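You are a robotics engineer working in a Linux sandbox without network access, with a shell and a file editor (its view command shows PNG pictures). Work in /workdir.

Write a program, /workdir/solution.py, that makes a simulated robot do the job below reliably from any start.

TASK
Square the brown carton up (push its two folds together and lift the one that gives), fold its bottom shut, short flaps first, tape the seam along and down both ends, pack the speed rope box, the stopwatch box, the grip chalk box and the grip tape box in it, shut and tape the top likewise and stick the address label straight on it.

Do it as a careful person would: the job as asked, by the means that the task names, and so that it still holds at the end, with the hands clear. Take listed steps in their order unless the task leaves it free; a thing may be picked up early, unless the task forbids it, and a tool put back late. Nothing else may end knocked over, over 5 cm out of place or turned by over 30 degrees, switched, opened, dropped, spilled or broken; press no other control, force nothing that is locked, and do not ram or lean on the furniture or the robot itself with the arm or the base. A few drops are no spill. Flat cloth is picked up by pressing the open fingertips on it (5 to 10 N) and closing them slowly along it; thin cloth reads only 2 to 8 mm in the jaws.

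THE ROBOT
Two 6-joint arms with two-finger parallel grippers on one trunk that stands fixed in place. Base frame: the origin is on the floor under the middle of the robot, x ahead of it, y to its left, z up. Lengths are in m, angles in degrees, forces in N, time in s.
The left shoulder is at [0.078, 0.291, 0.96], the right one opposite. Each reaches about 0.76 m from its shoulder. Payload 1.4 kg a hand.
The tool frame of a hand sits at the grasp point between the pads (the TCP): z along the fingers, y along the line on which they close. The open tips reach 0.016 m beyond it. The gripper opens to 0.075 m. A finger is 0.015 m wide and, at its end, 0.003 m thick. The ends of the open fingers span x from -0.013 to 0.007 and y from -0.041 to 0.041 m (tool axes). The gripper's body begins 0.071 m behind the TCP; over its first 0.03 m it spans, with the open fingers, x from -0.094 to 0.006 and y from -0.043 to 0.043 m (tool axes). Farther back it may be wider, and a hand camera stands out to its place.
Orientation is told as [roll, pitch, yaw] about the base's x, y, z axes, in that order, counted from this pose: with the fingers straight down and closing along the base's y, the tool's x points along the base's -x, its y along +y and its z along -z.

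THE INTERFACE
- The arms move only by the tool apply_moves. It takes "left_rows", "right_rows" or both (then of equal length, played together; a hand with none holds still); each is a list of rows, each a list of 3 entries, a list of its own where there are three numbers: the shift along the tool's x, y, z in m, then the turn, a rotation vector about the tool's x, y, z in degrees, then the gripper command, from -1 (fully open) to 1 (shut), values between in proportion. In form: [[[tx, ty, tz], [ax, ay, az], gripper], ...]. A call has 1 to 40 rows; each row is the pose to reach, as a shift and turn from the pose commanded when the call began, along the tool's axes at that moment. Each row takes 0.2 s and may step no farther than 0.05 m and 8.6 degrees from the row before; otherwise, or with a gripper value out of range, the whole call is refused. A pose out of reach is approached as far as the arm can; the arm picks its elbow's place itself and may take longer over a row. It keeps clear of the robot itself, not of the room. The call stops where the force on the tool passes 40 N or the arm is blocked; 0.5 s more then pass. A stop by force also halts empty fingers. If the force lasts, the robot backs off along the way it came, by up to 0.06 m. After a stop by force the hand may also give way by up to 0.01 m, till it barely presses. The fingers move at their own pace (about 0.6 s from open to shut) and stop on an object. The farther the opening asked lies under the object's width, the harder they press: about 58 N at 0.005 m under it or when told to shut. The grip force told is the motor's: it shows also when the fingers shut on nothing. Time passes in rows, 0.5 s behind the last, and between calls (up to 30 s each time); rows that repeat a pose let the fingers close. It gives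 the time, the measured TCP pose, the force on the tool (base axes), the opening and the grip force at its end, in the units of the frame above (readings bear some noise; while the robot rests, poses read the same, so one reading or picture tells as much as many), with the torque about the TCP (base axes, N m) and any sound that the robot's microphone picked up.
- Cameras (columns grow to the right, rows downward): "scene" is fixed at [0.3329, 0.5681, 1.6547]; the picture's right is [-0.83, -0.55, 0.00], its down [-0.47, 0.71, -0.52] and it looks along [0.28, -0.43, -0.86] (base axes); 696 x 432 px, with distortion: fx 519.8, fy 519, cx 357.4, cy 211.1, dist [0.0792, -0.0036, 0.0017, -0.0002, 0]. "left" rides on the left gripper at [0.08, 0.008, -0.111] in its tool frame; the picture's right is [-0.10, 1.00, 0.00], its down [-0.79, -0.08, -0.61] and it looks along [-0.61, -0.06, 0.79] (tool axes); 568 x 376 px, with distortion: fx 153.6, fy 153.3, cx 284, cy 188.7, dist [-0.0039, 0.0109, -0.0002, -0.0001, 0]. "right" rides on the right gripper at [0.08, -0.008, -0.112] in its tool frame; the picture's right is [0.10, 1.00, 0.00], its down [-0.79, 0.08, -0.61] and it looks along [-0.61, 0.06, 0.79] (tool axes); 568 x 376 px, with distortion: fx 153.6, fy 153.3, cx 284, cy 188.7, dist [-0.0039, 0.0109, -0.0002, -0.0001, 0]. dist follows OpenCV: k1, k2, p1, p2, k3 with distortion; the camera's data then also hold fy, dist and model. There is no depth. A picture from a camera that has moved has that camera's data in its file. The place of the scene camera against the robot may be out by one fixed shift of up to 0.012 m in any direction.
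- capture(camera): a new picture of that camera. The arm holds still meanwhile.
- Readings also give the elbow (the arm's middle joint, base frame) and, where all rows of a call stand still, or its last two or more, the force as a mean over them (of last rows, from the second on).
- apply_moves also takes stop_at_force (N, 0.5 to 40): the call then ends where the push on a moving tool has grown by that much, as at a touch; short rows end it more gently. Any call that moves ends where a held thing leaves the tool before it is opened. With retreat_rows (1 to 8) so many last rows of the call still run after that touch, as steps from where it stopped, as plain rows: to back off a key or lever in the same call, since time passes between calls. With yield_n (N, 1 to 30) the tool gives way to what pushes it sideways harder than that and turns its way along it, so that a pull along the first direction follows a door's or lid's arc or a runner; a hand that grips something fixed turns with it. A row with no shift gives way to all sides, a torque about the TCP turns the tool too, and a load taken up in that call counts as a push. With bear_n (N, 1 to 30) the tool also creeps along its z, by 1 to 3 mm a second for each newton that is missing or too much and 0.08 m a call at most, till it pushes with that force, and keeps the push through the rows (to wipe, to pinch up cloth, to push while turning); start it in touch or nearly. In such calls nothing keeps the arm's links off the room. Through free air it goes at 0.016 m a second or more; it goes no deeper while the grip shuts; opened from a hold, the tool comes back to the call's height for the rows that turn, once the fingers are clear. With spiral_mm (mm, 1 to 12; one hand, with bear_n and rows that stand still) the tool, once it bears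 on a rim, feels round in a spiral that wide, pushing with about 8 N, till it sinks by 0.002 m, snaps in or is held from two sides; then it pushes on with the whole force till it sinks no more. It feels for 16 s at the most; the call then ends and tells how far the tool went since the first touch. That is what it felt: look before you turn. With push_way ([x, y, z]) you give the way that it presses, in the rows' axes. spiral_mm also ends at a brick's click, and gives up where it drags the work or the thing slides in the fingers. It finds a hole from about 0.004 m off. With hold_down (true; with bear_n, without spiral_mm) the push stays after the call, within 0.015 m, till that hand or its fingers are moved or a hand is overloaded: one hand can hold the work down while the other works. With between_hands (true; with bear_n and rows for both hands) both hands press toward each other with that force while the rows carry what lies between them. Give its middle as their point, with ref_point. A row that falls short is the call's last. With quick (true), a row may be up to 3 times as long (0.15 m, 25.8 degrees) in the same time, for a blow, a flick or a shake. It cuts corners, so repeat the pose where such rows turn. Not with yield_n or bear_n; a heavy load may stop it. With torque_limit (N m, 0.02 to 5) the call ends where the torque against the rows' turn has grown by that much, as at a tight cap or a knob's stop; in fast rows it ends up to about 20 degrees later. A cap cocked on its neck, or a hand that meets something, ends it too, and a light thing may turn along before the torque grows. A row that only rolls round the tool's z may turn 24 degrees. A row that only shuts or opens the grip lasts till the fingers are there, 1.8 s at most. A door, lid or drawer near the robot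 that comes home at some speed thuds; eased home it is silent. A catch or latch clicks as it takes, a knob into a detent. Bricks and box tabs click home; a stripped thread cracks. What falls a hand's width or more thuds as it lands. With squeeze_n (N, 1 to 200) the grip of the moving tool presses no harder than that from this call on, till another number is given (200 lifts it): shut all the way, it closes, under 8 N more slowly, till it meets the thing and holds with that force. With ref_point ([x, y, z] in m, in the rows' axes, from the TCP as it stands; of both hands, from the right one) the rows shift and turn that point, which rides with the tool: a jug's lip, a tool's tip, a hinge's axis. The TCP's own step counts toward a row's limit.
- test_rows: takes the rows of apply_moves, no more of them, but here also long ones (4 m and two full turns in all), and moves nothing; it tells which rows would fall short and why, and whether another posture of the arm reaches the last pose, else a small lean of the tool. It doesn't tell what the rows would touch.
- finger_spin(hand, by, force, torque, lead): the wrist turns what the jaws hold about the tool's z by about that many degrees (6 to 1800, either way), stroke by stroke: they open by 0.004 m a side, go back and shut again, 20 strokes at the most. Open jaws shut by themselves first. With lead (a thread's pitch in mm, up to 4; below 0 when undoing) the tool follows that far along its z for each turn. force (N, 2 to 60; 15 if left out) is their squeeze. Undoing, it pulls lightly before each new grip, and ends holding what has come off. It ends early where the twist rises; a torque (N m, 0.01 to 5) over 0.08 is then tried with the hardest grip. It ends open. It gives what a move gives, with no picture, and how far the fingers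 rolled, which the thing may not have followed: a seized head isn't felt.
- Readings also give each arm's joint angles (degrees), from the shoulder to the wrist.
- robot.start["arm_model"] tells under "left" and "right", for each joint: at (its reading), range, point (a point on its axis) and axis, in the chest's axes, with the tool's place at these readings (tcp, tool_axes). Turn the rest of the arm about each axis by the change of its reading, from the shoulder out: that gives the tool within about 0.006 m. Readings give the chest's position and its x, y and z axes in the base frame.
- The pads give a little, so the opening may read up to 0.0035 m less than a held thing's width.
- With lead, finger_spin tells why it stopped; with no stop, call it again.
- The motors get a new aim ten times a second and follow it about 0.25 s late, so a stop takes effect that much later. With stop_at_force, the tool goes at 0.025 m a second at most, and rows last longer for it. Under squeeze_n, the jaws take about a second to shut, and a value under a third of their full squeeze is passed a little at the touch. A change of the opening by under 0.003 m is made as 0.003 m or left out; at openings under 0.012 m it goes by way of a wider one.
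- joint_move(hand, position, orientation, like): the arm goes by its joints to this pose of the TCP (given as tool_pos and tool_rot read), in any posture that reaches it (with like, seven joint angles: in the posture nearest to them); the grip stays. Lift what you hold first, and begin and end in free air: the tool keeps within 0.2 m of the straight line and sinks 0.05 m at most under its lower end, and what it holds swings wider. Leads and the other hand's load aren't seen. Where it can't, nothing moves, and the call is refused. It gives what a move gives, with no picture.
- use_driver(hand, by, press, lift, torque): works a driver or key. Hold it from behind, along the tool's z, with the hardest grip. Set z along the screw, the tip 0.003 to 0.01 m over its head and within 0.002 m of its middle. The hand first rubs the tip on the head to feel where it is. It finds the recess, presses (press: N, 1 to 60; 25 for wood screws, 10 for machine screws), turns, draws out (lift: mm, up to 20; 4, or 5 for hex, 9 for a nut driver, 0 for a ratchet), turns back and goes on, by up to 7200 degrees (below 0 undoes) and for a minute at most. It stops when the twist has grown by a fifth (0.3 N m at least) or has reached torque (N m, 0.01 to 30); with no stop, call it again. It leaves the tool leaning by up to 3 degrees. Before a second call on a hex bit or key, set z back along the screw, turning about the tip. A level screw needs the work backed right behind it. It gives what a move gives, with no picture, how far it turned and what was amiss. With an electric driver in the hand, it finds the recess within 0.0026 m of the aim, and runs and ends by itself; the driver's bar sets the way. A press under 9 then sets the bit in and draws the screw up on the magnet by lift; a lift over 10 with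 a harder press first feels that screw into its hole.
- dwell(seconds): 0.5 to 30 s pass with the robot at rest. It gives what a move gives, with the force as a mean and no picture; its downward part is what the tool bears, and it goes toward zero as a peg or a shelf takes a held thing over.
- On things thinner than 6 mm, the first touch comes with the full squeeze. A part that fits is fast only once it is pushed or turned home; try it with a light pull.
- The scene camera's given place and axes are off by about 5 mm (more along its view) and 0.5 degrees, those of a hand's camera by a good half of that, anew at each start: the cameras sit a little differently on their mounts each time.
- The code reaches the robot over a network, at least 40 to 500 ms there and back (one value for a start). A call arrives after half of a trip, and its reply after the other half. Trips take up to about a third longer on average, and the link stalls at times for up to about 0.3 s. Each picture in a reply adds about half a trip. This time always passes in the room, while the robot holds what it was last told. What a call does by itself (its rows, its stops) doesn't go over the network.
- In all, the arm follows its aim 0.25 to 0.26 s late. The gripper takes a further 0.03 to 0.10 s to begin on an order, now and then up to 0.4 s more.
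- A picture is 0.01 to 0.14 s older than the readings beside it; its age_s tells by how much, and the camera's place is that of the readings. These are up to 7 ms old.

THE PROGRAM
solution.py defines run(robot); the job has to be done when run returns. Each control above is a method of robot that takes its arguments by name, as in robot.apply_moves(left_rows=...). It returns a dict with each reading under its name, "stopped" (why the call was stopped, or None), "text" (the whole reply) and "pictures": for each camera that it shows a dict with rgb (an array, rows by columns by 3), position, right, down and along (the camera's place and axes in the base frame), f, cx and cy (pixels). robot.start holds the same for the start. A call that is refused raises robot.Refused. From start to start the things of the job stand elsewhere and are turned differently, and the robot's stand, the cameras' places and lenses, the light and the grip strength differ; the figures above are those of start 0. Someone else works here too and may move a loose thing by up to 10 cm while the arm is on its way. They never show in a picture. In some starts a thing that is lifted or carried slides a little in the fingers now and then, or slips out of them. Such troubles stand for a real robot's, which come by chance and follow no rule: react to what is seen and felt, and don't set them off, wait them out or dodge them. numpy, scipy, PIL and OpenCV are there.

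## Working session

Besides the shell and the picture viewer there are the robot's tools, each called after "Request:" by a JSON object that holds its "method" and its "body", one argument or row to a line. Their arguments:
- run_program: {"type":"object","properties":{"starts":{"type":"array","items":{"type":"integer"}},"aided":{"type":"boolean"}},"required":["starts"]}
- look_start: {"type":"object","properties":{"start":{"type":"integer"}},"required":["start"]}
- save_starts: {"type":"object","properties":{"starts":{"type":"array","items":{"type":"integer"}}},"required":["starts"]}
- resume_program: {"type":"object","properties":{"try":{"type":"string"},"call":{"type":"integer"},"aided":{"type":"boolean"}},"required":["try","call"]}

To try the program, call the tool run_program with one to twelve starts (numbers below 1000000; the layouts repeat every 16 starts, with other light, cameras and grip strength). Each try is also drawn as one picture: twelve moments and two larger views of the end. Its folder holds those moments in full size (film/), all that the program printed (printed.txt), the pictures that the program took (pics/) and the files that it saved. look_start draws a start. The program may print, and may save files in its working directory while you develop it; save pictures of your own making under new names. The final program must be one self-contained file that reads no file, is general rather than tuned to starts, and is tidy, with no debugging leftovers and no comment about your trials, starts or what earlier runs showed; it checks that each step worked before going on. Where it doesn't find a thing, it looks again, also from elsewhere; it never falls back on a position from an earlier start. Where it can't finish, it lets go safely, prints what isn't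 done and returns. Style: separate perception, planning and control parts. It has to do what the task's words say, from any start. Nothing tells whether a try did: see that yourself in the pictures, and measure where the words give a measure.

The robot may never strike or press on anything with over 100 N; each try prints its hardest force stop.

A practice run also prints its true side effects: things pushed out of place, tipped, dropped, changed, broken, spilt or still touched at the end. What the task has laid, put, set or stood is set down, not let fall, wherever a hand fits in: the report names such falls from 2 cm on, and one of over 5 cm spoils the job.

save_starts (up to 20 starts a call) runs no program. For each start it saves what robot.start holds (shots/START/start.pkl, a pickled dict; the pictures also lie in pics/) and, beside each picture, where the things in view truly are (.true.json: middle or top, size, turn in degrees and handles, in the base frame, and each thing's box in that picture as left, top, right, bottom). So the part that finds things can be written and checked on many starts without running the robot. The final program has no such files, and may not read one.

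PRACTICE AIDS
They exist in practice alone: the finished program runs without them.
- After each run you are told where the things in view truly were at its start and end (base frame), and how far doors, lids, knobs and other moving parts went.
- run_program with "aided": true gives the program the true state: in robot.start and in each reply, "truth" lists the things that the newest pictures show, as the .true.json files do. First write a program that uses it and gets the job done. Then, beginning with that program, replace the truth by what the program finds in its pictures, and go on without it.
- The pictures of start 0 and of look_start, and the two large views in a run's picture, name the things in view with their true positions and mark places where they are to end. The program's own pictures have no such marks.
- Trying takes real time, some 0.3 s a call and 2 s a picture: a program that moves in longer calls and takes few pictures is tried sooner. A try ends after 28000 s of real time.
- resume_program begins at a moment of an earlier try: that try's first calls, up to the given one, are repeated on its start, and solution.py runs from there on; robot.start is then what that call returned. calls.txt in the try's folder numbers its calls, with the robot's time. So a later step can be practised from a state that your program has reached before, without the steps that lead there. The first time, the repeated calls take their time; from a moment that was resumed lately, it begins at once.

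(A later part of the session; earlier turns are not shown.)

Request:
{"method": "run_program", "body": {
  "starts": [120,121,122,123,124,125,126,127,128],
  "aided": false
}}

```text
start 120: the program ran to its end; ended at 2269 s after 787 calls; force stops 0; side effects: none; picture: runs/120_start120/film.png
truly, at the start (base frame, m): brown carton middle [0.39, 0.089, 0.724], turned -19.0 degrees; speed rope box middle [0.444, 0.363, 0.738], turned 121.0 degrees; brown carton inside top [0.377, 0.049, 0.8], turned -19.0 degrees; stopwatch box middle [0.288, 0.41, 0.734], turned 177.0 degrees; grip chalk box middle [0.266, 0.265, 0.738], turned -44.0 degrees; grip tape box middle [0.566, 0.263, 0.737], turned -171.0 degrees; address label middle [0.589, -0.187, 0.795], turned -101.0 degrees; red tape gun middle [0.516, -0.394, 0.749], turned 14.0 degrees; brown carton left top flap middle [0.393, 0.175, 0.73], turned to 0.0 degrees (shut 90.0, open 0.0); game ball middle [0.305, -0.665, 0.733], turned 90.0 degrees; brown carton front top flap middle [0.418, 0.171, 0.724], turned to 0.0 degrees (shut 90.0, open 0.0); brown carton left wall middle [0.367, 0.097, 0.73], turned to 2.0 degrees (shut 90.0, open 0.0); rod grip middle [0.395, -0.692, 0.73], turned -32.0 degrees; bearing clip middle [0.305, -0.729, 0.729], turned -90.0 degrees; label feeder middle [0.629, -0.195, 0.757], turned -101.0 degrees; brown carton left bottom flap middle [0.34, 0.019, 0.73], turned to 0.0 degrees (shut 90.0, open 0.0)
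truly, at the end (base frame, m): brown carton middle [0.462, -0.013, 0.772], turned 178.0 degrees; address label middle [0.594, -0.186, 0.795], turned -97.0 degrees; red tape gun middle [0.516, -0.395, 0.749], turned 13.0 degrees; brown carton back top flap middle [0.467, 0.103, 0.82], turned to 90.2 degrees (shut 90.0, open 0.0); brown carton back wall middle [0.468, 0.141, 0.772], turned to 90.2 degrees (shut 90.0, open 0.0); brown carton right top flap middle [0.401, 0.067, 0.816], turned to 90.0 degrees (shut 90.0, open 0.0); brown carton left top flap middle [0.529, 0.061, 0.816], turned to 90.0 degrees (shut 90.0, open 0.0); brown carton right wall middle [0.363, 0.069, 0.772], turned to 89.8 degrees (shut 90.0, open 0.0); game ball middle [0.305, -0.665, 0.733], turned 90.0 degrees; brown carton front top flap middle [0.464, 0.025, 0.82], turned to 90.3 degrees (shut 90.0, open 0.0); label feeder middle [0.629, -0.195, 0.757], turned -101.0 degrees; rod grip middle [0.395, -0.692, 0.73], turned -32.0 degrees; carton leaflet middle [0.754, 0.2, 0.853], turned -86.0 degrees; brown carton left wall middle [0.567, 0.06, 0.772], turned to 89.8 degrees (shut 90.0, open 0.0); striker rod middle [0.49, -0.742, 0.763], turned 90.0 degrees; bearing clip middle [0.305, -0.729, 0.729], turned -90.0 degrees
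truly, parts that move: brown carton left top flap turns from 90 (shut) to 0 (open) degrees: 0 at the start, 0 to 125.5 on the way, 90 at the end; brown carton front top flap turns from 90 (shut) to 0 (open) degrees: 0 at the start, -127.9 to 90.3 on the way, 90.3 at the end; brown carton left wall turns from 90 (shut) to 0 (open) degrees: 2 at the start, 2 to 135 on the way, 89.8 at the end; brown carton left bottom flap turns from 90 (shut) to 0 (open) degrees: 0 at the start, 0 to 131.7 on the way, 89.7 at the end; brown carton back top flap turns from 90 (shut) to 0 (open) degrees: 0 at the start, -127.5 to 90.3 on the way, 90.2 at the end; brown carton back bottom flap turns from 90 (shut) to 0 (open) degrees: 0 at the start, -15.9 to 90.3 on the way, 90 at the end; brown carton front bottom flap turns from 90 (shut) to 0 (open) degrees: 0 at the start, -8.6 to 90.3 on the way, 90 at the end; brown carton back wall turns from 90 (shut) to 0 (open) degrees: 178 at the start, 45 to 178 on the way, 90.2 at the end
While trying to lay the label on: stopped in row 6 (right hand): the held thing left the tool; the commanded pose is now the measured one

start 121: the program ran to its end; ended at 1973 s after 783 calls; force stops 0; side effects: none; picture: runs/120_start121/film.png
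truly, at the start (base frame, m): brown carton middle [0.385, 0.005, 0.724], turned -90.0 degrees; speed rope box middle [0.447, 0.346, 0.738], turned 101.0 degrees; brown carton inside top [0.343, 0.005, 0.8], turned -90.0 degrees; stopwatch box middle [0.315, 0.2, 0.734], turned 3.0 degrees; grip chalk box middle [0.476, 0.181, 0.738], turned 15.0 degrees; grip tape box middle [0.598, 0.126, 0.737], turned -85.0 degrees; address label middle [0.586, -0.26, 0.795], turned -90.0 degrees; red tape gun middle [0.414, -0.426, 0.749], turned 10.0 degrees; brown carton right bottom flap middle [0.303, -0.17, 0.726], turned to -0.0 degrees (shut 90.0, open 0.0); game ball middle [0.305, -0.715, 0.733], turned 90.0 degrees; brown carton right wall middle [0.385, -0.17, 0.726], turned to 2.0 degrees (shut 90.0, open 0.0); brown carton back bottom flap middle [0.299, -0.145, 0.733], turned to 0.0 degrees (shut 90.0, open 0.0); brown carton back wall middle [0.385, -0.145, 0.733], turned to 178.0 degrees (shut 90.0, open 0.0); rod grip middle [0.395, -0.742, 0.73], turned -32.0 degrees; brown carton back top flap middle [0.471, -0.145, 0.733], turned to 0.0 degrees (shut 90.0, open 0.0); bearing clip middle [0.305, -0.779, 0.729], turned -90.0 degrees
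truly, at the end (base frame, m): brown carton middle [0.46, -0.139, 0.772], turned -180.0 degrees; address label middle [0.586, -0.26, 0.795], turned -90.0 degrees; red tape gun middle [0.414, -0.428, 0.749], turned 10.0 degrees; brown carton front top flap middle [0.46, -0.101, 0.82], turned to 90.2 degrees (shut 90.0, open 0.0); label feeder middle [0.626, -0.26, 0.757], turned -90.0 degrees; brown carton right top flap middle [0.396, -0.062, 0.816], turned to 89.9 degrees (shut 90.0, open 0.0); brown carton left top flap middle [0.523, -0.062, 0.816], turned to 89.9 degrees (shut 90.0, open 0.0); brown carton right wall middle [0.358, -0.062, 0.772], turned to 89.5 degrees (shut 90.0, open 0.0); brown carton back top flap middle [0.459, -0.024, 0.82], turned to 90.2 degrees (shut 90.0, open 0.0); game ball middle [0.305, -0.715, 0.733], turned 90.0 degrees
truly, parts that move: brown carton right bottom flap turns from 90 (shut) to 0 (open) degrees: -0 at the start, -0 to 141.2 on the way, 89.7 at the end; brown carton right wall turns from 90 (shut) to 0 (open) degrees: 2 at the start, 2 to 135 on the way, 89.5 at the end; brown carton back bottom flap turns from 90 (shut) to 0 (open) degrees: 0 at the start, -17.2 to 90.3 on the way, 90 at the end; brown carton back wall turns from 90 (shut) to 0 (open) degrees: 178 at the start, 45 to 178 on the way, 90.5 at the end; brown carton back top flap turns from 90 (shut) to 0 (open) degrees: 0 at the start, -127.5 to 90.3 on the way, 90.2 at the end; brown carton left wall turns from 90 (shut) to 0 (open) degrees: 2 at the start, 2 to 135 on the way, 89.5 at the end; brown carton left bottom flap turns from 90 (shut) to 0 (open) degrees: 0 at the start, 0 to 131.5 on the way, 89.7 at the end; brown carton left top flap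 turns from 90 (shut) to 0 (open) degrees: 0 at the start, 0 to 126.2 on the way, 89.9 at the end
While trying to lay the label on: stopped in row 3 (right hand): the held thing left the tool; the commanded pose is now the measured one

start 122: the program ran to its end; ended at 2082 s after 782 calls; force stops 0; side effects: none; picture: runs/120_start122/film.png
truly, at the start (base frame, m): brown carton middle [0.423, -0.068, 0.724], turned -94.0 degrees; speed rope box middle [0.388, 0.155, 0.738], turned 1.0 degrees; brown carton inside top [0.381, -0.065, 0.8], turned -94.0 degrees; stopwatch box middle [0.612, 0.281, 0.734], turned -6.0 degrees; grip chalk box middle [0.568, 0.14, 0.738], turned 2.0 degrees; grip tape box middle [0.684, -0.065, 0.737], turned 67.0 degrees; address label middle [0.737, -0.311, 0.795], turned -117.0 degrees; brown carton back bottom flap middle [0.328, -0.212, 0.733], turned to 0.0 degrees (shut 90.0, open 0.0); brown carton front bottom flap middle [0.337, -0.063, 0.724], turned to 0.0 degrees (shut 90.0, open 0.0); brown carton left bottom flap middle [0.343, -0.038, 0.73], turned to 0.0 degrees (shut 90.0, open 0.0); brown carton back wall middle [0.414, -0.218, 0.733], turned to 178.0 degrees (shut 90.0, open 0.0); brown carton left wall middle [0.425, -0.043, 0.73], turned to 2.0 degrees (shut 90.0, open 0.0); brown carton back top flap middle [0.5, -0.223, 0.733], turned to 0.0 degrees (shut 90.0, open 0.0); brown carton front top flap middle [0.51, -0.073, 0.724], turned to 0.0 degrees (shut 90.0, open 0.0); brown carton left top flap middle [0.507, -0.048, 0.73], turned to 0.0 degrees (shut 90.0, open 0.0)
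truly, at the end (base frame, m): brown carton middle [0.487, -0.096, 0.772], turned 179.0 degrees; address label middle [0.492, -0.054, 0.822], turned -92.0 degrees; red tape gun middle [0.572, -0.508, 0.749], turned 2.0 degrees; brown carton front top flap middle [0.488, -0.057, 0.82], turned to 90.3 degrees (shut 90.0, open 0.0); brown carton back wall middle [0.489, 0.058, 0.772], turned to 90.3 degrees (shut 90.0, open 0.0); brown carton back top flap middle [0.488, 0.02, 0.82], turned to 90.2 degrees (shut 90.0, open 0.0); brown carton right top flap middle [0.424, -0.018, 0.816], turned to 89.9 degrees (shut 90.0, open 0.0)
truly, parts that move: brown carton back bottom flap turns from 90 (shut) to 0 (open) degrees: 0 at the start, -11.8 to 90.3 on the way, 90 at the end; brown carton front bottom flap turns from 90 (shut) to 0 (open) degrees: 0 at the start, -10.9 to 90.3 on the way, 90 at the end; brown carton left bottom flap turns from 90 (shut) to 0 (open) degrees: 0 at the start, 0 to 131 on the way, 89.7 at the end; brown carton back wall turns from 90 (shut) to 0 (open) degrees: 178 at the start, 45 to 178 on the way, 90.3 at the end; brown carton left wall turns from 90 (shut) to 0 (open) degrees: 2 at the start, 2 to 135 on the way, 89.7 at the end; brown carton back top flap turns from 90 (shut) to 0 (open) degrees: 0 at the start, -126.5 to 90.3 on the way, 90.2 at the end; brown carton front top flap turns from 90 (shut) to 0 (open) degrees: 0 at the start, -126.4 to 90.3 on the way, 90.3 at the end; brown carton left top flap turns from 90 (shut) to 0 (open) degrees: 0 at the start, 0 to 124.2 on the way, 89.9 at the end

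start 123: the program ran to its end; ended at 2083 s after 834 calls; force stops 0; side effects: none; picture: runs/120_start123/film.png
truly, at the start (base frame, m): brown carton middle [0.441, 0.006, 0.724], turned -88.0 degrees; speed rope box middle [0.506, 0.332, 0.738], turned 135.0 degrees; brown carton inside top [0.399, 0.004, 0.8], turned -88.0 degrees; stopwatch box middle [0.53, 0.171, 0.735], turned -103.0 degrees; grip chalk box middle [0.704, 0.21, 0.738], turned 110.0 degrees; grip tape box middle [0.709, -0.061, 0.737], turned -12.0 degrees; address label middle [0.737, -0.268, 0.795], turned -71.0 degrees; brown carton left bottom flap middle [0.358, 0.027, 0.73], turned to 0.0 degrees (shut 90.0, open 0.0); brown carton left wall middle [0.44, 0.031, 0.73], turned to 2.0 degrees (shut 90.0, open 0.0); brown carton front bottom flap middle [0.355, 0.002, 0.724], turned to 0.0 degrees (shut 90.0, open 0.0); brown carton left top flap middle [0.522, 0.034, 0.73], turned to 0.0 degrees (shut 90.0, open 0.0); brown carton front top flap middle [0.527, 0.009, 0.724], turned to 0.0 degrees (shut 90.0, open 0.0); red tape gun middle [0.522, -0.422, 0.749], turned 7.0 degrees; brown carton back bottom flap middle [0.361, -0.148, 0.733], turned to 0.0 degrees (shut 90.0, open 0.0); brown carton right bottom flap middle [0.366, -0.173, 0.726], turned to -0.0 degrees (shut 90.0, open 0.0); game ball middle [0.405, -0.715, 0.733], turned 90.0 degrees
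truly, at the end (base frame, m): brown carton middle [0.499, -0.132, 0.772], turned -178.0 degrees; address label middle [0.5, -0.09, 0.822], turned -89.0 degrees; red tape gun middle [0.527, -0.426, 0.749], turned 6.0 degrees; brown carton front top flap middle [0.497, -0.094, 0.82], turned to 90.2 degrees (shut 90.0, open 0.0); brown carton right top flap middle [0.432, -0.058, 0.816], turned to 89.9 degrees (shut 90.0, open 0.0); brown carton right wall middle [0.394, -0.06, 0.772], turned to 89.8 degrees (shut 90.0, open 0.0); brown carton left top flap middle [0.559, -0.053, 0.816], turned to 89.9 degrees (shut 90.0, open 0.0); brown carton back top flap middle [0.494, -0.017, 0.82], turned to 90.2 degrees (shut 90.0, open 0.0); game ball middle [0.405, -0.715, 0.733], turned 90.0 degrees
truly, parts that move: brown carton left bottom flap turns from 90 (shut) to 0 (open) degrees: 0 at the start, 0 to 133.1 on the way, 89.7 at the end; brown carton left wall turns from 90 (shut) to 0 (open) degrees: 2 at the start, 2 to 135 on the way, 89.8 at the end; brown carton front bottom flap turns from 90 (shut) to 0 (open) degrees: 0 at the start, -11.1 to 90.3 on the way, 90 at the end; brown carton left top flap turns from 90 (shut) to 0 (open) degrees: 0 at the start, 0 to 125.2 on the way, 89.9 at the end; brown carton front top flap turns from 90 (shut) to 0 (open) degrees: 0 at the start, -125.3 to 90.3 on the way, 90.2 at the end; brown carton back bottom flap turns from 90 (shut) to 0 (open) degrees: 0 at the start, -13.2 to 90.3 on the way, 90 at the end; brown carton right bottom flap turns from 90 (shut) to 0 (open) degrees: -0 at the start, -0 to 134.6 on the way, 89.7 at the end; brown carton back wall turns from 90 (shut) to 0 (open) degrees: 178 at the start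, 45 to 178 on the way, 90.2 at the end
While trying to pack the grip chalk box: the fingers did not get hold of the grip chalk box
While trying to pack the grip chalk box: stopped in row 6 (right hand): the held thing left the tool; the commanded pose is now the measured one
While trying to move the stopwatch box: the stopwatch box has been moved

start 124: the program ran to its end; ended at 2201 s after 839 calls; force stops 0; side effects: none; picture: runs/120_start124/film.png
truly, at the start (base frame, m): brown carton middle [0.404, -0.101, 0.724], turned -85.0 degrees; speed rope box middle [0.399, 0.189, 0.738], turned -15.0 degrees; brown carton inside top [0.362, -0.105, 0.8], turned -85.0 degrees; stopwatch box middle [0.326, 0.07, 0.734], turned 14.0 degrees; grip chalk box middle [0.511, 0.079, 0.738], turned 163.0 degrees; grip tape box middle [0.606, -0.246, 0.738], turned -134.0 degrees; address label middle [0.67, -0.438, 0.795], turned -81.0 degrees; brown carton back wall middle [0.416, -0.251, 0.733], turned to 178.0 degrees (shut 90.0, open 0.0); brown carton back bottom flap middle [0.33, -0.258, 0.733], turned to 0.0 degrees (shut 90.0, open 0.0); brown carton back top flap middle [0.502, -0.244, 0.733], turned to 0.0 degrees (shut 90.0, open 0.0); brown carton front bottom flap middle [0.318, -0.108, 0.724], turned to 0.0 degrees (shut 90.0, open 0.0); brown carton left wall middle [0.402, -0.076, 0.73], turned to 2.0 degrees (shut 90.0, open 0.0); brown carton front top flap middle [0.49, -0.095, 0.724], turned to 0.0 degrees (shut 90.0, open 0.0); brown carton left bottom flap middle [0.32, -0.083, 0.73], turned to 0.0 degrees (shut 90.0, open 0.0); brown carton left top flap middle [0.484, -0.07, 0.73], turned to 0.0 degrees (shut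 90.0, open 0.0); red tape gun middle [0.461, -0.564, 0.749], turned 24.0 degrees
truly, at the end (base frame, m): brown carton middle [0.478, -0.149, 0.772], turned -178.0 degrees; address label middle [0.479, -0.108, 0.822], turned -90.0 degrees; red tape gun middle [0.459, -0.566, 0.749], turned 23.0 degrees; brown carton front top flap middle [0.477, -0.111, 0.82], turned to 90.2 degrees (shut 90.0, open 0.0); brown carton right top flap middle [0.411, -0.074, 0.816], turned to 89.9 degrees (shut 90.0, open 0.0); brown carton left top flap middle [0.539, -0.071, 0.816], turned to 89.9 degrees (shut 90.0, open 0.0); brown carton right wall middle [0.373, -0.075, 0.772], turned to 89.2 degrees (shut 90.0, open 0.0); label feeder middle [0.71, -0.432, 0.757], turned -81.0 degrees; brown carton back top flap middle [0.473, -0.034, 0.82], turned to 90.2 degrees (shut 90.0, open 0.0); brown carton left wall middle [0.577, -0.069, 0.772], turned to 89.2 degrees (shut 90.0, open 0.0)
truly, parts that move: brown carton back wall turns from 90 (shut) to 0 (open) degrees: 178 at the start, 45 to 178 on the way, 90.8 at the end; brown carton back bottom flap turns from 90 (shut) to 0 (open) degrees: 0 at the start, -13.3 to 90.3 on the way, 90 at the end; brown carton back top flap turns from 90 (shut) to 0 (open) degrees: 0 at the start, -125.6 to 90.3 on the way, 90.2 at the end; brown carton front bottom flap turns from 90 (shut) to 0 (open) degrees: 0 at the start, -7.7 to 90.3 on the way, 90 at the end; brown carton left wall turns from 90 (shut) to 0 (open) degrees: 2 at the start, 2 to 135 on the way, 89.2 at the end; brown carton front top flap turns from 90 (shut) to 0 (open) degrees: 0 at the start, -117.4 to 90.3 on the way, 90.2 at the end; brown carton left bottom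 flap turns from 90 (shut) to 0 (open) degrees: 0 at the start, 0 to 132.8 on the way, 89.7 at the end; brown carton left top flap turns from 90 (shut) to 0 (open) degrees: 0 at the start, 0 to 123.6 on the way, 89.9 at the end
While trying to tape the seam: the right hand cannot reach [0.648, -0.125, 1.072]
While trying to tape the seam: stopped in row 37 (right hand): the held thing left the tool; the commanded pose is now the measured one

start 125: the program ran to its end; ended at 2574 s after 1058 calls; force stops 0; side effects: none; picture: runs/120_start125/film.png
truly, at the start (base frame, m): brown carton middle [0.402, 0.04, 0.724], turned -74.0 degrees; speed rope box middle [0.36, 0.389, 0.738], turned -102.0 degrees; brown carton inside top [0.361, 0.029, 0.8], turned -74.0 degrees; stopwatch box middle [0.279, 0.241, 0.734], turned -53.0 degrees; grip chalk box middle [0.454, 0.314, 0.738], turned -107.0 degrees; grip tape box middle [0.518, 0.232, 0.737], turned 2.0 degrees; address label middle [0.62, -0.182, 0.795], turned -97.0 degrees; brown carton front bottom flap middle [0.319, 0.016, 0.724], turned to 0.0 degrees (shut 90.0, open 0.0); brown carton left bottom flap middle [0.315, 0.042, 0.73], turned to 0.0 degrees (shut 90.0, open 0.0); brown carton back bottom flap middle [0.359, -0.128, 0.733], turned to 0.0 degrees (shut 90.0, open 0.0); brown carton left wall middle [0.395, 0.064, 0.73], turned to 2.0 degrees (shut 90.0, open 0.0); brown carton back wall middle [0.443, -0.104, 0.733], turned to 178.0 degrees (shut 90.0, open 0.0); brown carton left top flap middle [0.474, 0.087, 0.73], turned to 0.0 degrees (shut 90.0, open 0.0); brown carton front top flap middle [0.485, 0.064, 0.724], turned to 0.0 degrees (shut 90.0, open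 0.0); brown carton back top flap middle [0.526, -0.081, 0.733], turned to 0.0 degrees (shut 90.0, open 0.0); red tape gun middle [0.467, -0.393, 0.749], turned 18.0 degrees
truly, at the end (base frame, m): brown carton middle [0.478, -0.079, 0.772], turned 157.0 degrees; grip chalk box middle [0.557, -0.073, 0.747], turned 67.0 degrees; address label middle [0.62, -0.182, 0.795], turned -98.0 degrees; red tape gun middle [0.474, -0.366, 0.749], turned 60.0 degrees; brown carton front top flap middle [0.483, -0.066, 0.855], turned to 22.6 degrees (shut 90.0, open 0.0); label feeder middle [0.66, -0.187, 0.757], turned -98.0 degrees; game ball middle [0.305, -0.665, 0.733], turned 90.0 degrees; rod grip middle [0.395, -0.692, 0.73], turned -32.0 degrees; brown carton back top flap middle [0.523, 0.042, 0.849], turned to 39.7 degrees (shut 90.0, open 0.0); brown carton left top flap middle [0.563, -0.034, 0.817], turned to 88.0 degrees (shut 90.0, open 0.0); brown carton right top flap middle [0.447, 0.019, 0.817], turned to 88.5 degrees (shut 90.0, open 0.0); brown carton back wall middle [0.532, 0.064, 0.772], turned to 92.6 degrees (shut 90.0, open 0.0); carton leaflet middle [0.755, 0.246, 0.853], turned -78.0 degrees
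truly, parts that move: brown carton front bottom flap turns from 90 (shut) to 0 (open) degrees: 0 at the start, -10.7 to 90.3 on the way, 90 at the end; brown carton left bottom flap turns from 90 (shut) to 0 (open) degrees: 0 at the start, 0 to 137.2 on the way, 89.7 at the end; brown carton back bottom flap turns from 90 (shut) to 0 (open) degrees: 0 at the start, -18.3 to 90.3 on the way, 90 at the end; brown carton left wall turns from 90 (shut) to 0 (open) degrees: 2 at the start, 2 to 135 on the way, 87.4 at the end; brown carton back wall turns from 90 (shut) to 0 (open) degrees: 178 at the start, 45 to 178 on the way, 92.6 at the end; brown carton left top flap turns from 90 (shut) to 0 (open) degrees: 0 at the start, 0 to 120.3 on the way, 88 at the end; brown carton front top flap turns from 90 (shut) to 0 (open) degrees: 0 at the start, -170 to 90.3 on the way, 22.6 at the end; brown carton back top flap turns from 90 (shut) to 0 (open) degrees: 0 at the start, -126.1 to 90.3 on the way, 39.7 at the end
While trying to tape the seam: stopped in row 31 (right hand): the held thing left the tool; the commanded pose is now the measured one
While trying to pack the grip chalk box: the fingers did not get hold of the grip chalk box
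While trying to move the grip chalk box: the grip chalk box has been moved
While trying to fold a long flap: stopped in row 8 (left hand): the held thing left the tool; the commanded pose is now the measured one
While trying to fold the last flap: the flap did not go down
While trying to fold the last flap: the flap did not go down
While trying to tape the seam: the fingertip slipped off the flap
While trying to tape the seam: the fingertip slipped off the flap
While trying to move the carton: stopped in row 7 (right hand): the arm was blocked; the commanded pose is now the measured one
While trying to tape the seam: could not fold the last flap
While trying to tape the seam: could not fold the last flap
While trying to tape the seam: could not fold the last flap
Stopped: could not tape the seam. Not done: taping the top, putting the tape gun back, sticking the label on.

start 126: the program ran to its end; ended at 2028 s after 817 calls; force stops 0; side effects: none; picture: runs/120_start126/film.png
truly, at the start (base frame, m): brown carton middle [0.548, -0.155, 0.724], turned -120.0 degrees; speed rope box middle [0.452, 0.237, 0.738], turned 102.0 degrees; brown carton inside top [0.511, -0.134, 0.8], turned -120.0 degrees; stopwatch box middle [0.707, 0.259, 0.734], turned 60.0 degrees; grip chalk box middle [0.615, 0.141, 0.738], turned 45.0 degrees; grip tape box middle [0.742, 0.139, 0.737], turned -109.0 degrees; address label middle [0.802, -0.301, 0.795], turned -109.0 degrees; brown carton back bottom flap middle [0.398, -0.242, 0.733], turned to 0.0 degrees (shut 90.0, open 0.0); brown carton front bottom flap middle [0.473, -0.112, 0.724], turned to 0.0 degrees (shut 90.0, open 0.0); brown carton right bottom flap middle [0.389, -0.266,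 0.726], turned to -0.0 degrees (shut 90.0, open 0.0); brown carton left bottom flap middle [0.489, -0.093, 0.73], turned to 0.0 degrees (shut 90.0, open 0.0); brown carton back wall middle [0.473, -0.285, 0.733], turned to 178.0 degrees (shut 90.0, open 0.0); brown carton left wall middle [0.56, -0.134, 0.73], turned to 2.0 degrees (shut 90.0, open 0.0); brown carton back top flap middle [0.548, -0.328, 0.733], turned to 0.0 degrees (shut 90.0, open 0.0); brown carton left top flap middle [0.632, -0.175, 0.73], turned to 0.0 degrees (shut 90.0, open 0.0); brown carton front top flap middle [0.623, -0.198, 0.724], turned to 0.0 degrees (shut 90.0, open 0.0)
truly, at the end (base frame, m): brown carton middle [0.481, -0.128, 0.772], turned -178.0 degrees; address label middle [0.48, -0.087, 0.823], turned -90.0 degrees; red tape gun middle [0.545, -0.498, 0.749], turned 10.0 degrees; brown carton front top flap middle [0.479, -0.09, 0.82], turned to 90.2 degrees (shut 90.0, open 0.0); brown carton right top flap middle [0.414, -0.054, 0.816], turned to 89.9 degrees (shut 90.0, open 0.0); brown carton right wall middle [0.376, -0.055, 0.772], turned to 89.6 degrees (shut 90.0, open 0.0); brown carton left top flap middle [0.541, -0.049, 0.816], turned to 89.9 degrees (shut 90.0, open 0.0); brown carton back top flap middle [0.475, -0.013, 0.82], turned to 90.2 degrees (shut 90.0, open 0.0)
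truly, parts that move: brown carton back bottom flap turns from 90 (shut) to 0 (open) degrees: 0 at the start, -14.4 to 90.3 on the way, 90 at the end; brown carton front bottom flap turns from 90 (shut) to 0 (open) degrees: 0 at the start, -10.2 to 90.3 on the way, 90 at the end; brown carton right bottom flap turns from 90 (shut) to 0 (open) degrees: -0 at the start, -0 to 147.4 on the way, 89.7 at the end; brown carton left bottom flap turns from 90 (shut) to 0 (open) degrees: 0 at the start, 0 to 131.2 on the way, 89.7 at the end; brown carton back wall turns from 90 (shut) to 0 (open) degrees: 178 at the start, 45 to 178 on the way, 90.4 at the end; brown carton left wall turns from 90 (shut) to 0 (open) degrees: 2 at the start, 2 to 135 on the way, 89.6 at the end; brown carton back top flap turns from 90 (shut) to 0 (open) degrees: 0 at the start, -128.4 to 90.3 on the way, 90.2 at the end; brown carton left top flap turns from 90 (shut) to 0 (open) degrees: 0 at the start, 0 to 127 on the way, 89.9 at the end
While trying to put the tape gun back: stopped in row 14 (right hand): the held thing left the tool; the commanded pose is now the measured one

start 127: the program ran to its end; ended at 1889 s after 736 calls; force stops 0; side effects: none; picture: runs/120_start127/film.png
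truly, at the start (base frame, m): brown carton middle [0.488, -0.127, 0.724], turned -91.0 degrees; speed rope box middle [0.412, 0.294, 0.738], turned 156.0 degrees; brown carton inside top [0.446, -0.126, 0.8], turned -91.0 degrees; stopwatch box middle [0.414, 0.172, 0.734], turned 153.0 degrees; grip chalk box middle [0.531, 0.101, 0.74], turned -50.0 degrees; grip tape box middle [0.661, 0.208, 0.737], turned -159.0 degrees; address label middle [0.706, -0.279, 0.795], turned -99.0 degrees; brown carton front bottom flap middle [0.401, -0.125, 0.724], turned to 0.0 degrees (shut 90.0, open 0.0); brown carton left bottom flap middle [0.406, -0.1, 0.73], turned to 0.0 degrees (shut 90.0, open 0.0); brown carton back bottom flap middle [0.398, -0.275, 0.733], turned to 0.0 degrees (shut 90.0, open 0.0); brown carton left wall middle [0.488, -0.102, 0.73], turned to 2.0 degrees (shut 90.0, open 0.0); brown carton back wall middle [0.484, -0.277, 0.733], turned to 178.0 degrees (shut 90.0, open 0.0); brown carton left top flap middle [0.571, -0.104, 0.73], turned to 0.0 degrees (shut 90.0, open 0.0); brown carton front top flap middle [0.574, -0.129, 0.724], turned to 0.0 degrees (shut 90.0, open 0.0); brown carton back top flap middle [0.571, -0.279, 0.733], turned to 0.0 degrees (shut 90.0, open 0.0)
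truly, at the end (base frame, m): brown carton middle [0.498, -0.123, 0.772], turned -178.0 degrees; address label middle [0.497, -0.083, 0.822], turned -89.0 degrees; red tape gun middle [0.502, -0.509, 0.749], turned 22.0 degrees; brown carton front top flap middle [0.497, -0.084, 0.82], turned to 90.2 degrees (shut 90.0, open 0.0); brown carton right top flap middle [0.431, -0.048, 0.816], turned to 89.9 degrees (shut 90.0, open 0.0); brown carton right wall middle [0.393, -0.049, 0.772], turned to 89.7 degrees (shut 90.0, open 0.0); brown carton left top flap middle [0.559, -0.044, 0.816], turned to 89.9 degrees (shut 90.0, open 0.0); brown carton back top flap middle [0.493, -0.007, 0.82], turned to 90.2 degrees (shut 90.0, open 0.0); label feeder middle [0.746, -0.286, 0.757], turned -99.0 degrees
truly, parts that move: brown carton front bottom flap turns from 90 (shut) to 0 (open) degrees: 0 at the start, -9.6 to 90.3 on the way, 90 at the end; brown carton left bottom flap turns from 90 (shut) to 0 (open) degrees: 0 at the start, 0 to 136 on the way, 89.7 at the end; brown carton back bottom flap turns from 90 (shut) to 0 (open) degrees: 0 at the start, -14.7 to 90.3 on the way, 90 at the end; brown carton left wall turns from 90 (shut) to 0 (open) degrees: 2 at the start, 2 to 135 on the way, 89.7 at the end; brown carton back wall turns from 90 (shut) to 0 (open) degrees: 178 at the start, 45 to 178 on the way, 90.3 at the end; brown carton left top flap turns from 90 (shut) to 0 (open) degrees: 0 at the start, 0 to 125.1 on the way, 89.9 at the end; brown carton front top flap turns from 90 (shut) to 0 (open) degrees: 0 at the start, -126 to 90.3 on the way, 90.2 at the end; brown carton back top flap turns from 90 (shut) to 0 (open) degrees: 0 at the start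, -127.8 to 90.3 on the way, 90.2 at the end

start 128: the program ran to its end; ended at 2050 s after 754 calls; force stops 0; side effects: none; picture: runs/120_start128/film.png
truly, at the start (base frame, m): brown carton middle [0.466, 0.002, 0.724], turned -81.0 degrees; speed rope box middle [0.679, 0.26, 0.738], turned -22.0 degrees; brown carton inside top [0.424, -0.004, 0.8], turned -81.0 degrees; stopwatch box middle [0.444, 0.216, 0.734], turned -116.0 degrees; grip chalk box middle [0.757, 0.124, 0.738], turned -25.0 degrees; grip tape box middle [0.513, 0.374, 0.737], turned 161.0 degrees; address label middle [0.783, -0.256, 0.795], turned -75.0 degrees; brown carton back bottom flap middle [0.403, -0.159, 0.733], turned to 0.0 degrees (shut 90.0, open 0.0); brown carton front bottom flap middle [0.381, -0.011, 0.724], turned to 0.0 degrees (shut 90.0, open 0.0); brown carton left bottom flap middle [0.381, 0.015, 0.73], turned to 0.0 degrees (shut 90.0, open 0.0); brown carton right bottom flap middle [0.411, -0.183, 0.726], turned to -0.0 degrees (shut 90.0, open 0.0); brown carton back wall middle [0.488, -0.146, 0.733], turned to 178.0 degrees (shut 90.0, open 0.0); brown carton left wall middle [0.462, 0.027, 0.73], turned to 2.0 degrees (shut 90.0, open 0.0); brown carton right wall middle [0.492, -0.171, 0.726], turned to 2.0 degrees (shut 90.0, open 0.0); brown carton left top flap middle [0.544, 0.039, 0.73], turned to 0.0 degrees (shut 90.0, open 0.0); brown carton back top flap middle [0.574, -0.133, 0.733], turned to 0.0 degrees (shut 90.0, open 0.0)
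truly, at the end (base frame, m): brown carton middle [0.495, -0.151, 0.772], turned 179.0 degrees; address label middle [0.493, -0.109, 0.822], turned -93.0 degrees; red tape gun middle [0.571, -0.445, 0.749], turned 11.0 degrees; brown carton front top flap middle [0.495, -0.112, 0.82], turned to 90.2 degrees (shut 90.0, open 0.0); brown carton right top flap middle [0.431, -0.073, 0.816], turned to 89.9 degrees (shut 90.0, open 0.0); brown carton right wall middle [0.393, -0.073, 0.772], turned to 89.5 degrees (shut 90.0, open 0.0); brown carton left top flap middle [0.558, -0.075, 0.816], turned to 89.9 degrees (shut 90.0, open 0.0); brown carton back top flap middle [0.495, -0.035, 0.82], turned to 90.2 degrees (shut 90.0, open 0.0); game ball middle [0.455, -0.715, 0.733], turned 90.0 degrees; brown carton left wall middle [0.597, -0.075, 0.772], turned to 89.5 degrees (shut 90.0, open 0.0)
truly, parts that move: brown carton back bottom flap turns from 90 (shut) to 0 (open) degrees: 0 at the start, -15.8 to 90.3 on the way, 90 at the end; brown carton front bottom flap turns from 90 (shut) to 0 (open) degrees: 0 at the start, -11.4 to 90.3 on the way, 90 at the end; brown carton left bottom flap turns from 90 (shut) to 0 (open) degrees: 0 at the start, 0 to 132.8 on the way, 89.7 at the end; brown carton right bottom flap turns from 90 (shut) to 0 (open) degrees: -0 at the start, -0 to 137.9 on the way, 89.7 at the end; brown carton back wall turns from 90 (shut) to 0 (open) degrees: 178 at the start, 45 to 178 on the way, 90.5 at the end; brown carton left wall turns from 90 (shut) to 0 (open) degrees: 2 at the start, 2 to 135 on the way, 89.5 at the end; brown carton right wall turns from 90 (shut) to 0 (open) degrees: 2 at the start, 2 to 135 on the way, 89.5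 at the end; brown carton left top flap turns from 90 (shut) to 0 (open) degrees: 0 at the start, -1.5 to 125.6 on the way, 89.9 at the end
While trying to pack the speed rope box: the speed rope box has been moved
```

```bash
cd /workdir
cd runs; for s in 120 121; do echo == $s; tail -62 120_start$s/calls.txt | awk '{printf "%s:%s:%.1f ",$1,substr($4,1,3),$2-p; p=$2}'; echo; done; cat ../dev/pics.py
```

```text
== 120
726:app:2084.5 727:app:4.7 728:app:2.4 729:app:3.0 730:app:4.8 731:app:3.7 732:app:2.2 733:cap:0.5 734:cap:0.8 735:app:5.6 736:cap:0.5 737:app:2.7 738:app:1.8 739:app:2.5 740:app:4.1 741:app:3.1 742:joi:1.2 743:joi:1.1 744:app:1.8 745:app:2.7 746:app:1.8 747:app:2.7 748:app:3.2 749:cap:0.5 750:app:6.4 751:cap:0.4 752:app:6.5 753:cap:0.4 754:app:2.7 755:app:2.6 756:app:4.3 757:app:2.2 758:app:5.1 759:cap:0.4 760:app:3.8 761:app:4.4 762:app:3.4 763:cap:0.4 764:app:5.1 765:cap:0.4 766:app:6.0 767:app:3.3 768:app:5.0 769:app:1.9 770:app:2.6 771:app:4.4 772:app:2.3 773:app:2.5 774:app:2.4 775:app:5.0 776:app:4.5 777:app:4.6 778:app:4.3 779:app:5.0 780:app:4.6 781:app:2.9 782:cap:0.5 783:app:5.2 784:app:4.0 785:cap:0.4 786:app:2.6 787:app:3.9 
== 121
722:app:1820.2 723:cap:0.2 724:cap:0.2 725:app:5.5 726:cap:0.1 727:app:2.3 728:app:1.4 729:app:1.4 730:app:1.4 731:app:2.2 732:app:2.9 733:joi:0.8 734:joi:0.8 735:app:1.4 736:app:2.4 737:app:1.5 738:app:2.6 739:app:2.7 740:cap:0.1 741:app:6.0 742:cap:0.1 743:app:6.4 744:cap:0.1 745:app:2.3 746:app:2.2 747:app:4.2 748:app:1.8 749:app:5.0 750:cap:0.1 751:app:4.0 752:app:4.0 753:app:3.7 754:cap:0.1 755:app:3.2 756:cap:0.1 757:app:3.6 758:app:4.2 759:app:1.6 760:app:1.4 761:app:2.2 762:app:4.0 763:app:2.0 764:app:2.3 765:app:2.0 766:app:5.0 767:app:4.2 768:app:4.4 769:app:4.2 770:app:4.9 771:app:4.2 772:app:2.6 773:cap:0.1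 774:app:4.9 775:app:2.8 776:cap:0.1 777:app:4.2 778:cap:0.1 779:app:4.0 780:app:4.0 781:cap:0.1 782:app:2.1 783:app:4.8 
"""pics.py RUN first last [cols]: the pictures of the captures between two calls"""
import sys,glob,os,re
from PIL import Image,ImageDraw
d=sorted(glob.glob('/workdir/runs/'+sys.argv[1]+'*'))[-1]; a,b=int(sys.argv[2]),int(sys.argv[3]); cols=int(sys.argv[4]) if len(sys.argv)>4 else 3
caps=[int(l.split()[0]) for l in open(d+'/calls.txt') if 'capture' in l]
fs=sorted(glob.glob(d+'/pics/*.png'),key=lambda f:int(os.path.basename(f).split('_')[0])); fs=fs[len(fs)-len(caps):]
sel=[(c,f) for c,f in zip(caps,fs) if a<=c<=b]; im=Image.new('RGB',(568*cols,376*-(-len(sel)//cols)))
for k,(c,f) in enumerate(sel):
    i=Image.open(f).rotate(180); ImageDraw.Draw(i).text((4,4),f'{c} {os.path.basename(f)}',fill='yellow'); im.paste(i,(k%cols*568,k//cols*376))
im.save('/workdir/v/a.png'); print([c for c,_ in sel])
```

```bash
cd /workdir/dev; python pics.py 120_start120 736 787 3; cp ../v/a.png ../v/b.png; python pics.py 120_start121 726 756 3
```

```text
[736, 749, 751, 753, 759, 763, 765, 782, 785]
[726, 740, 742, 744, 750, 754, 756]
```

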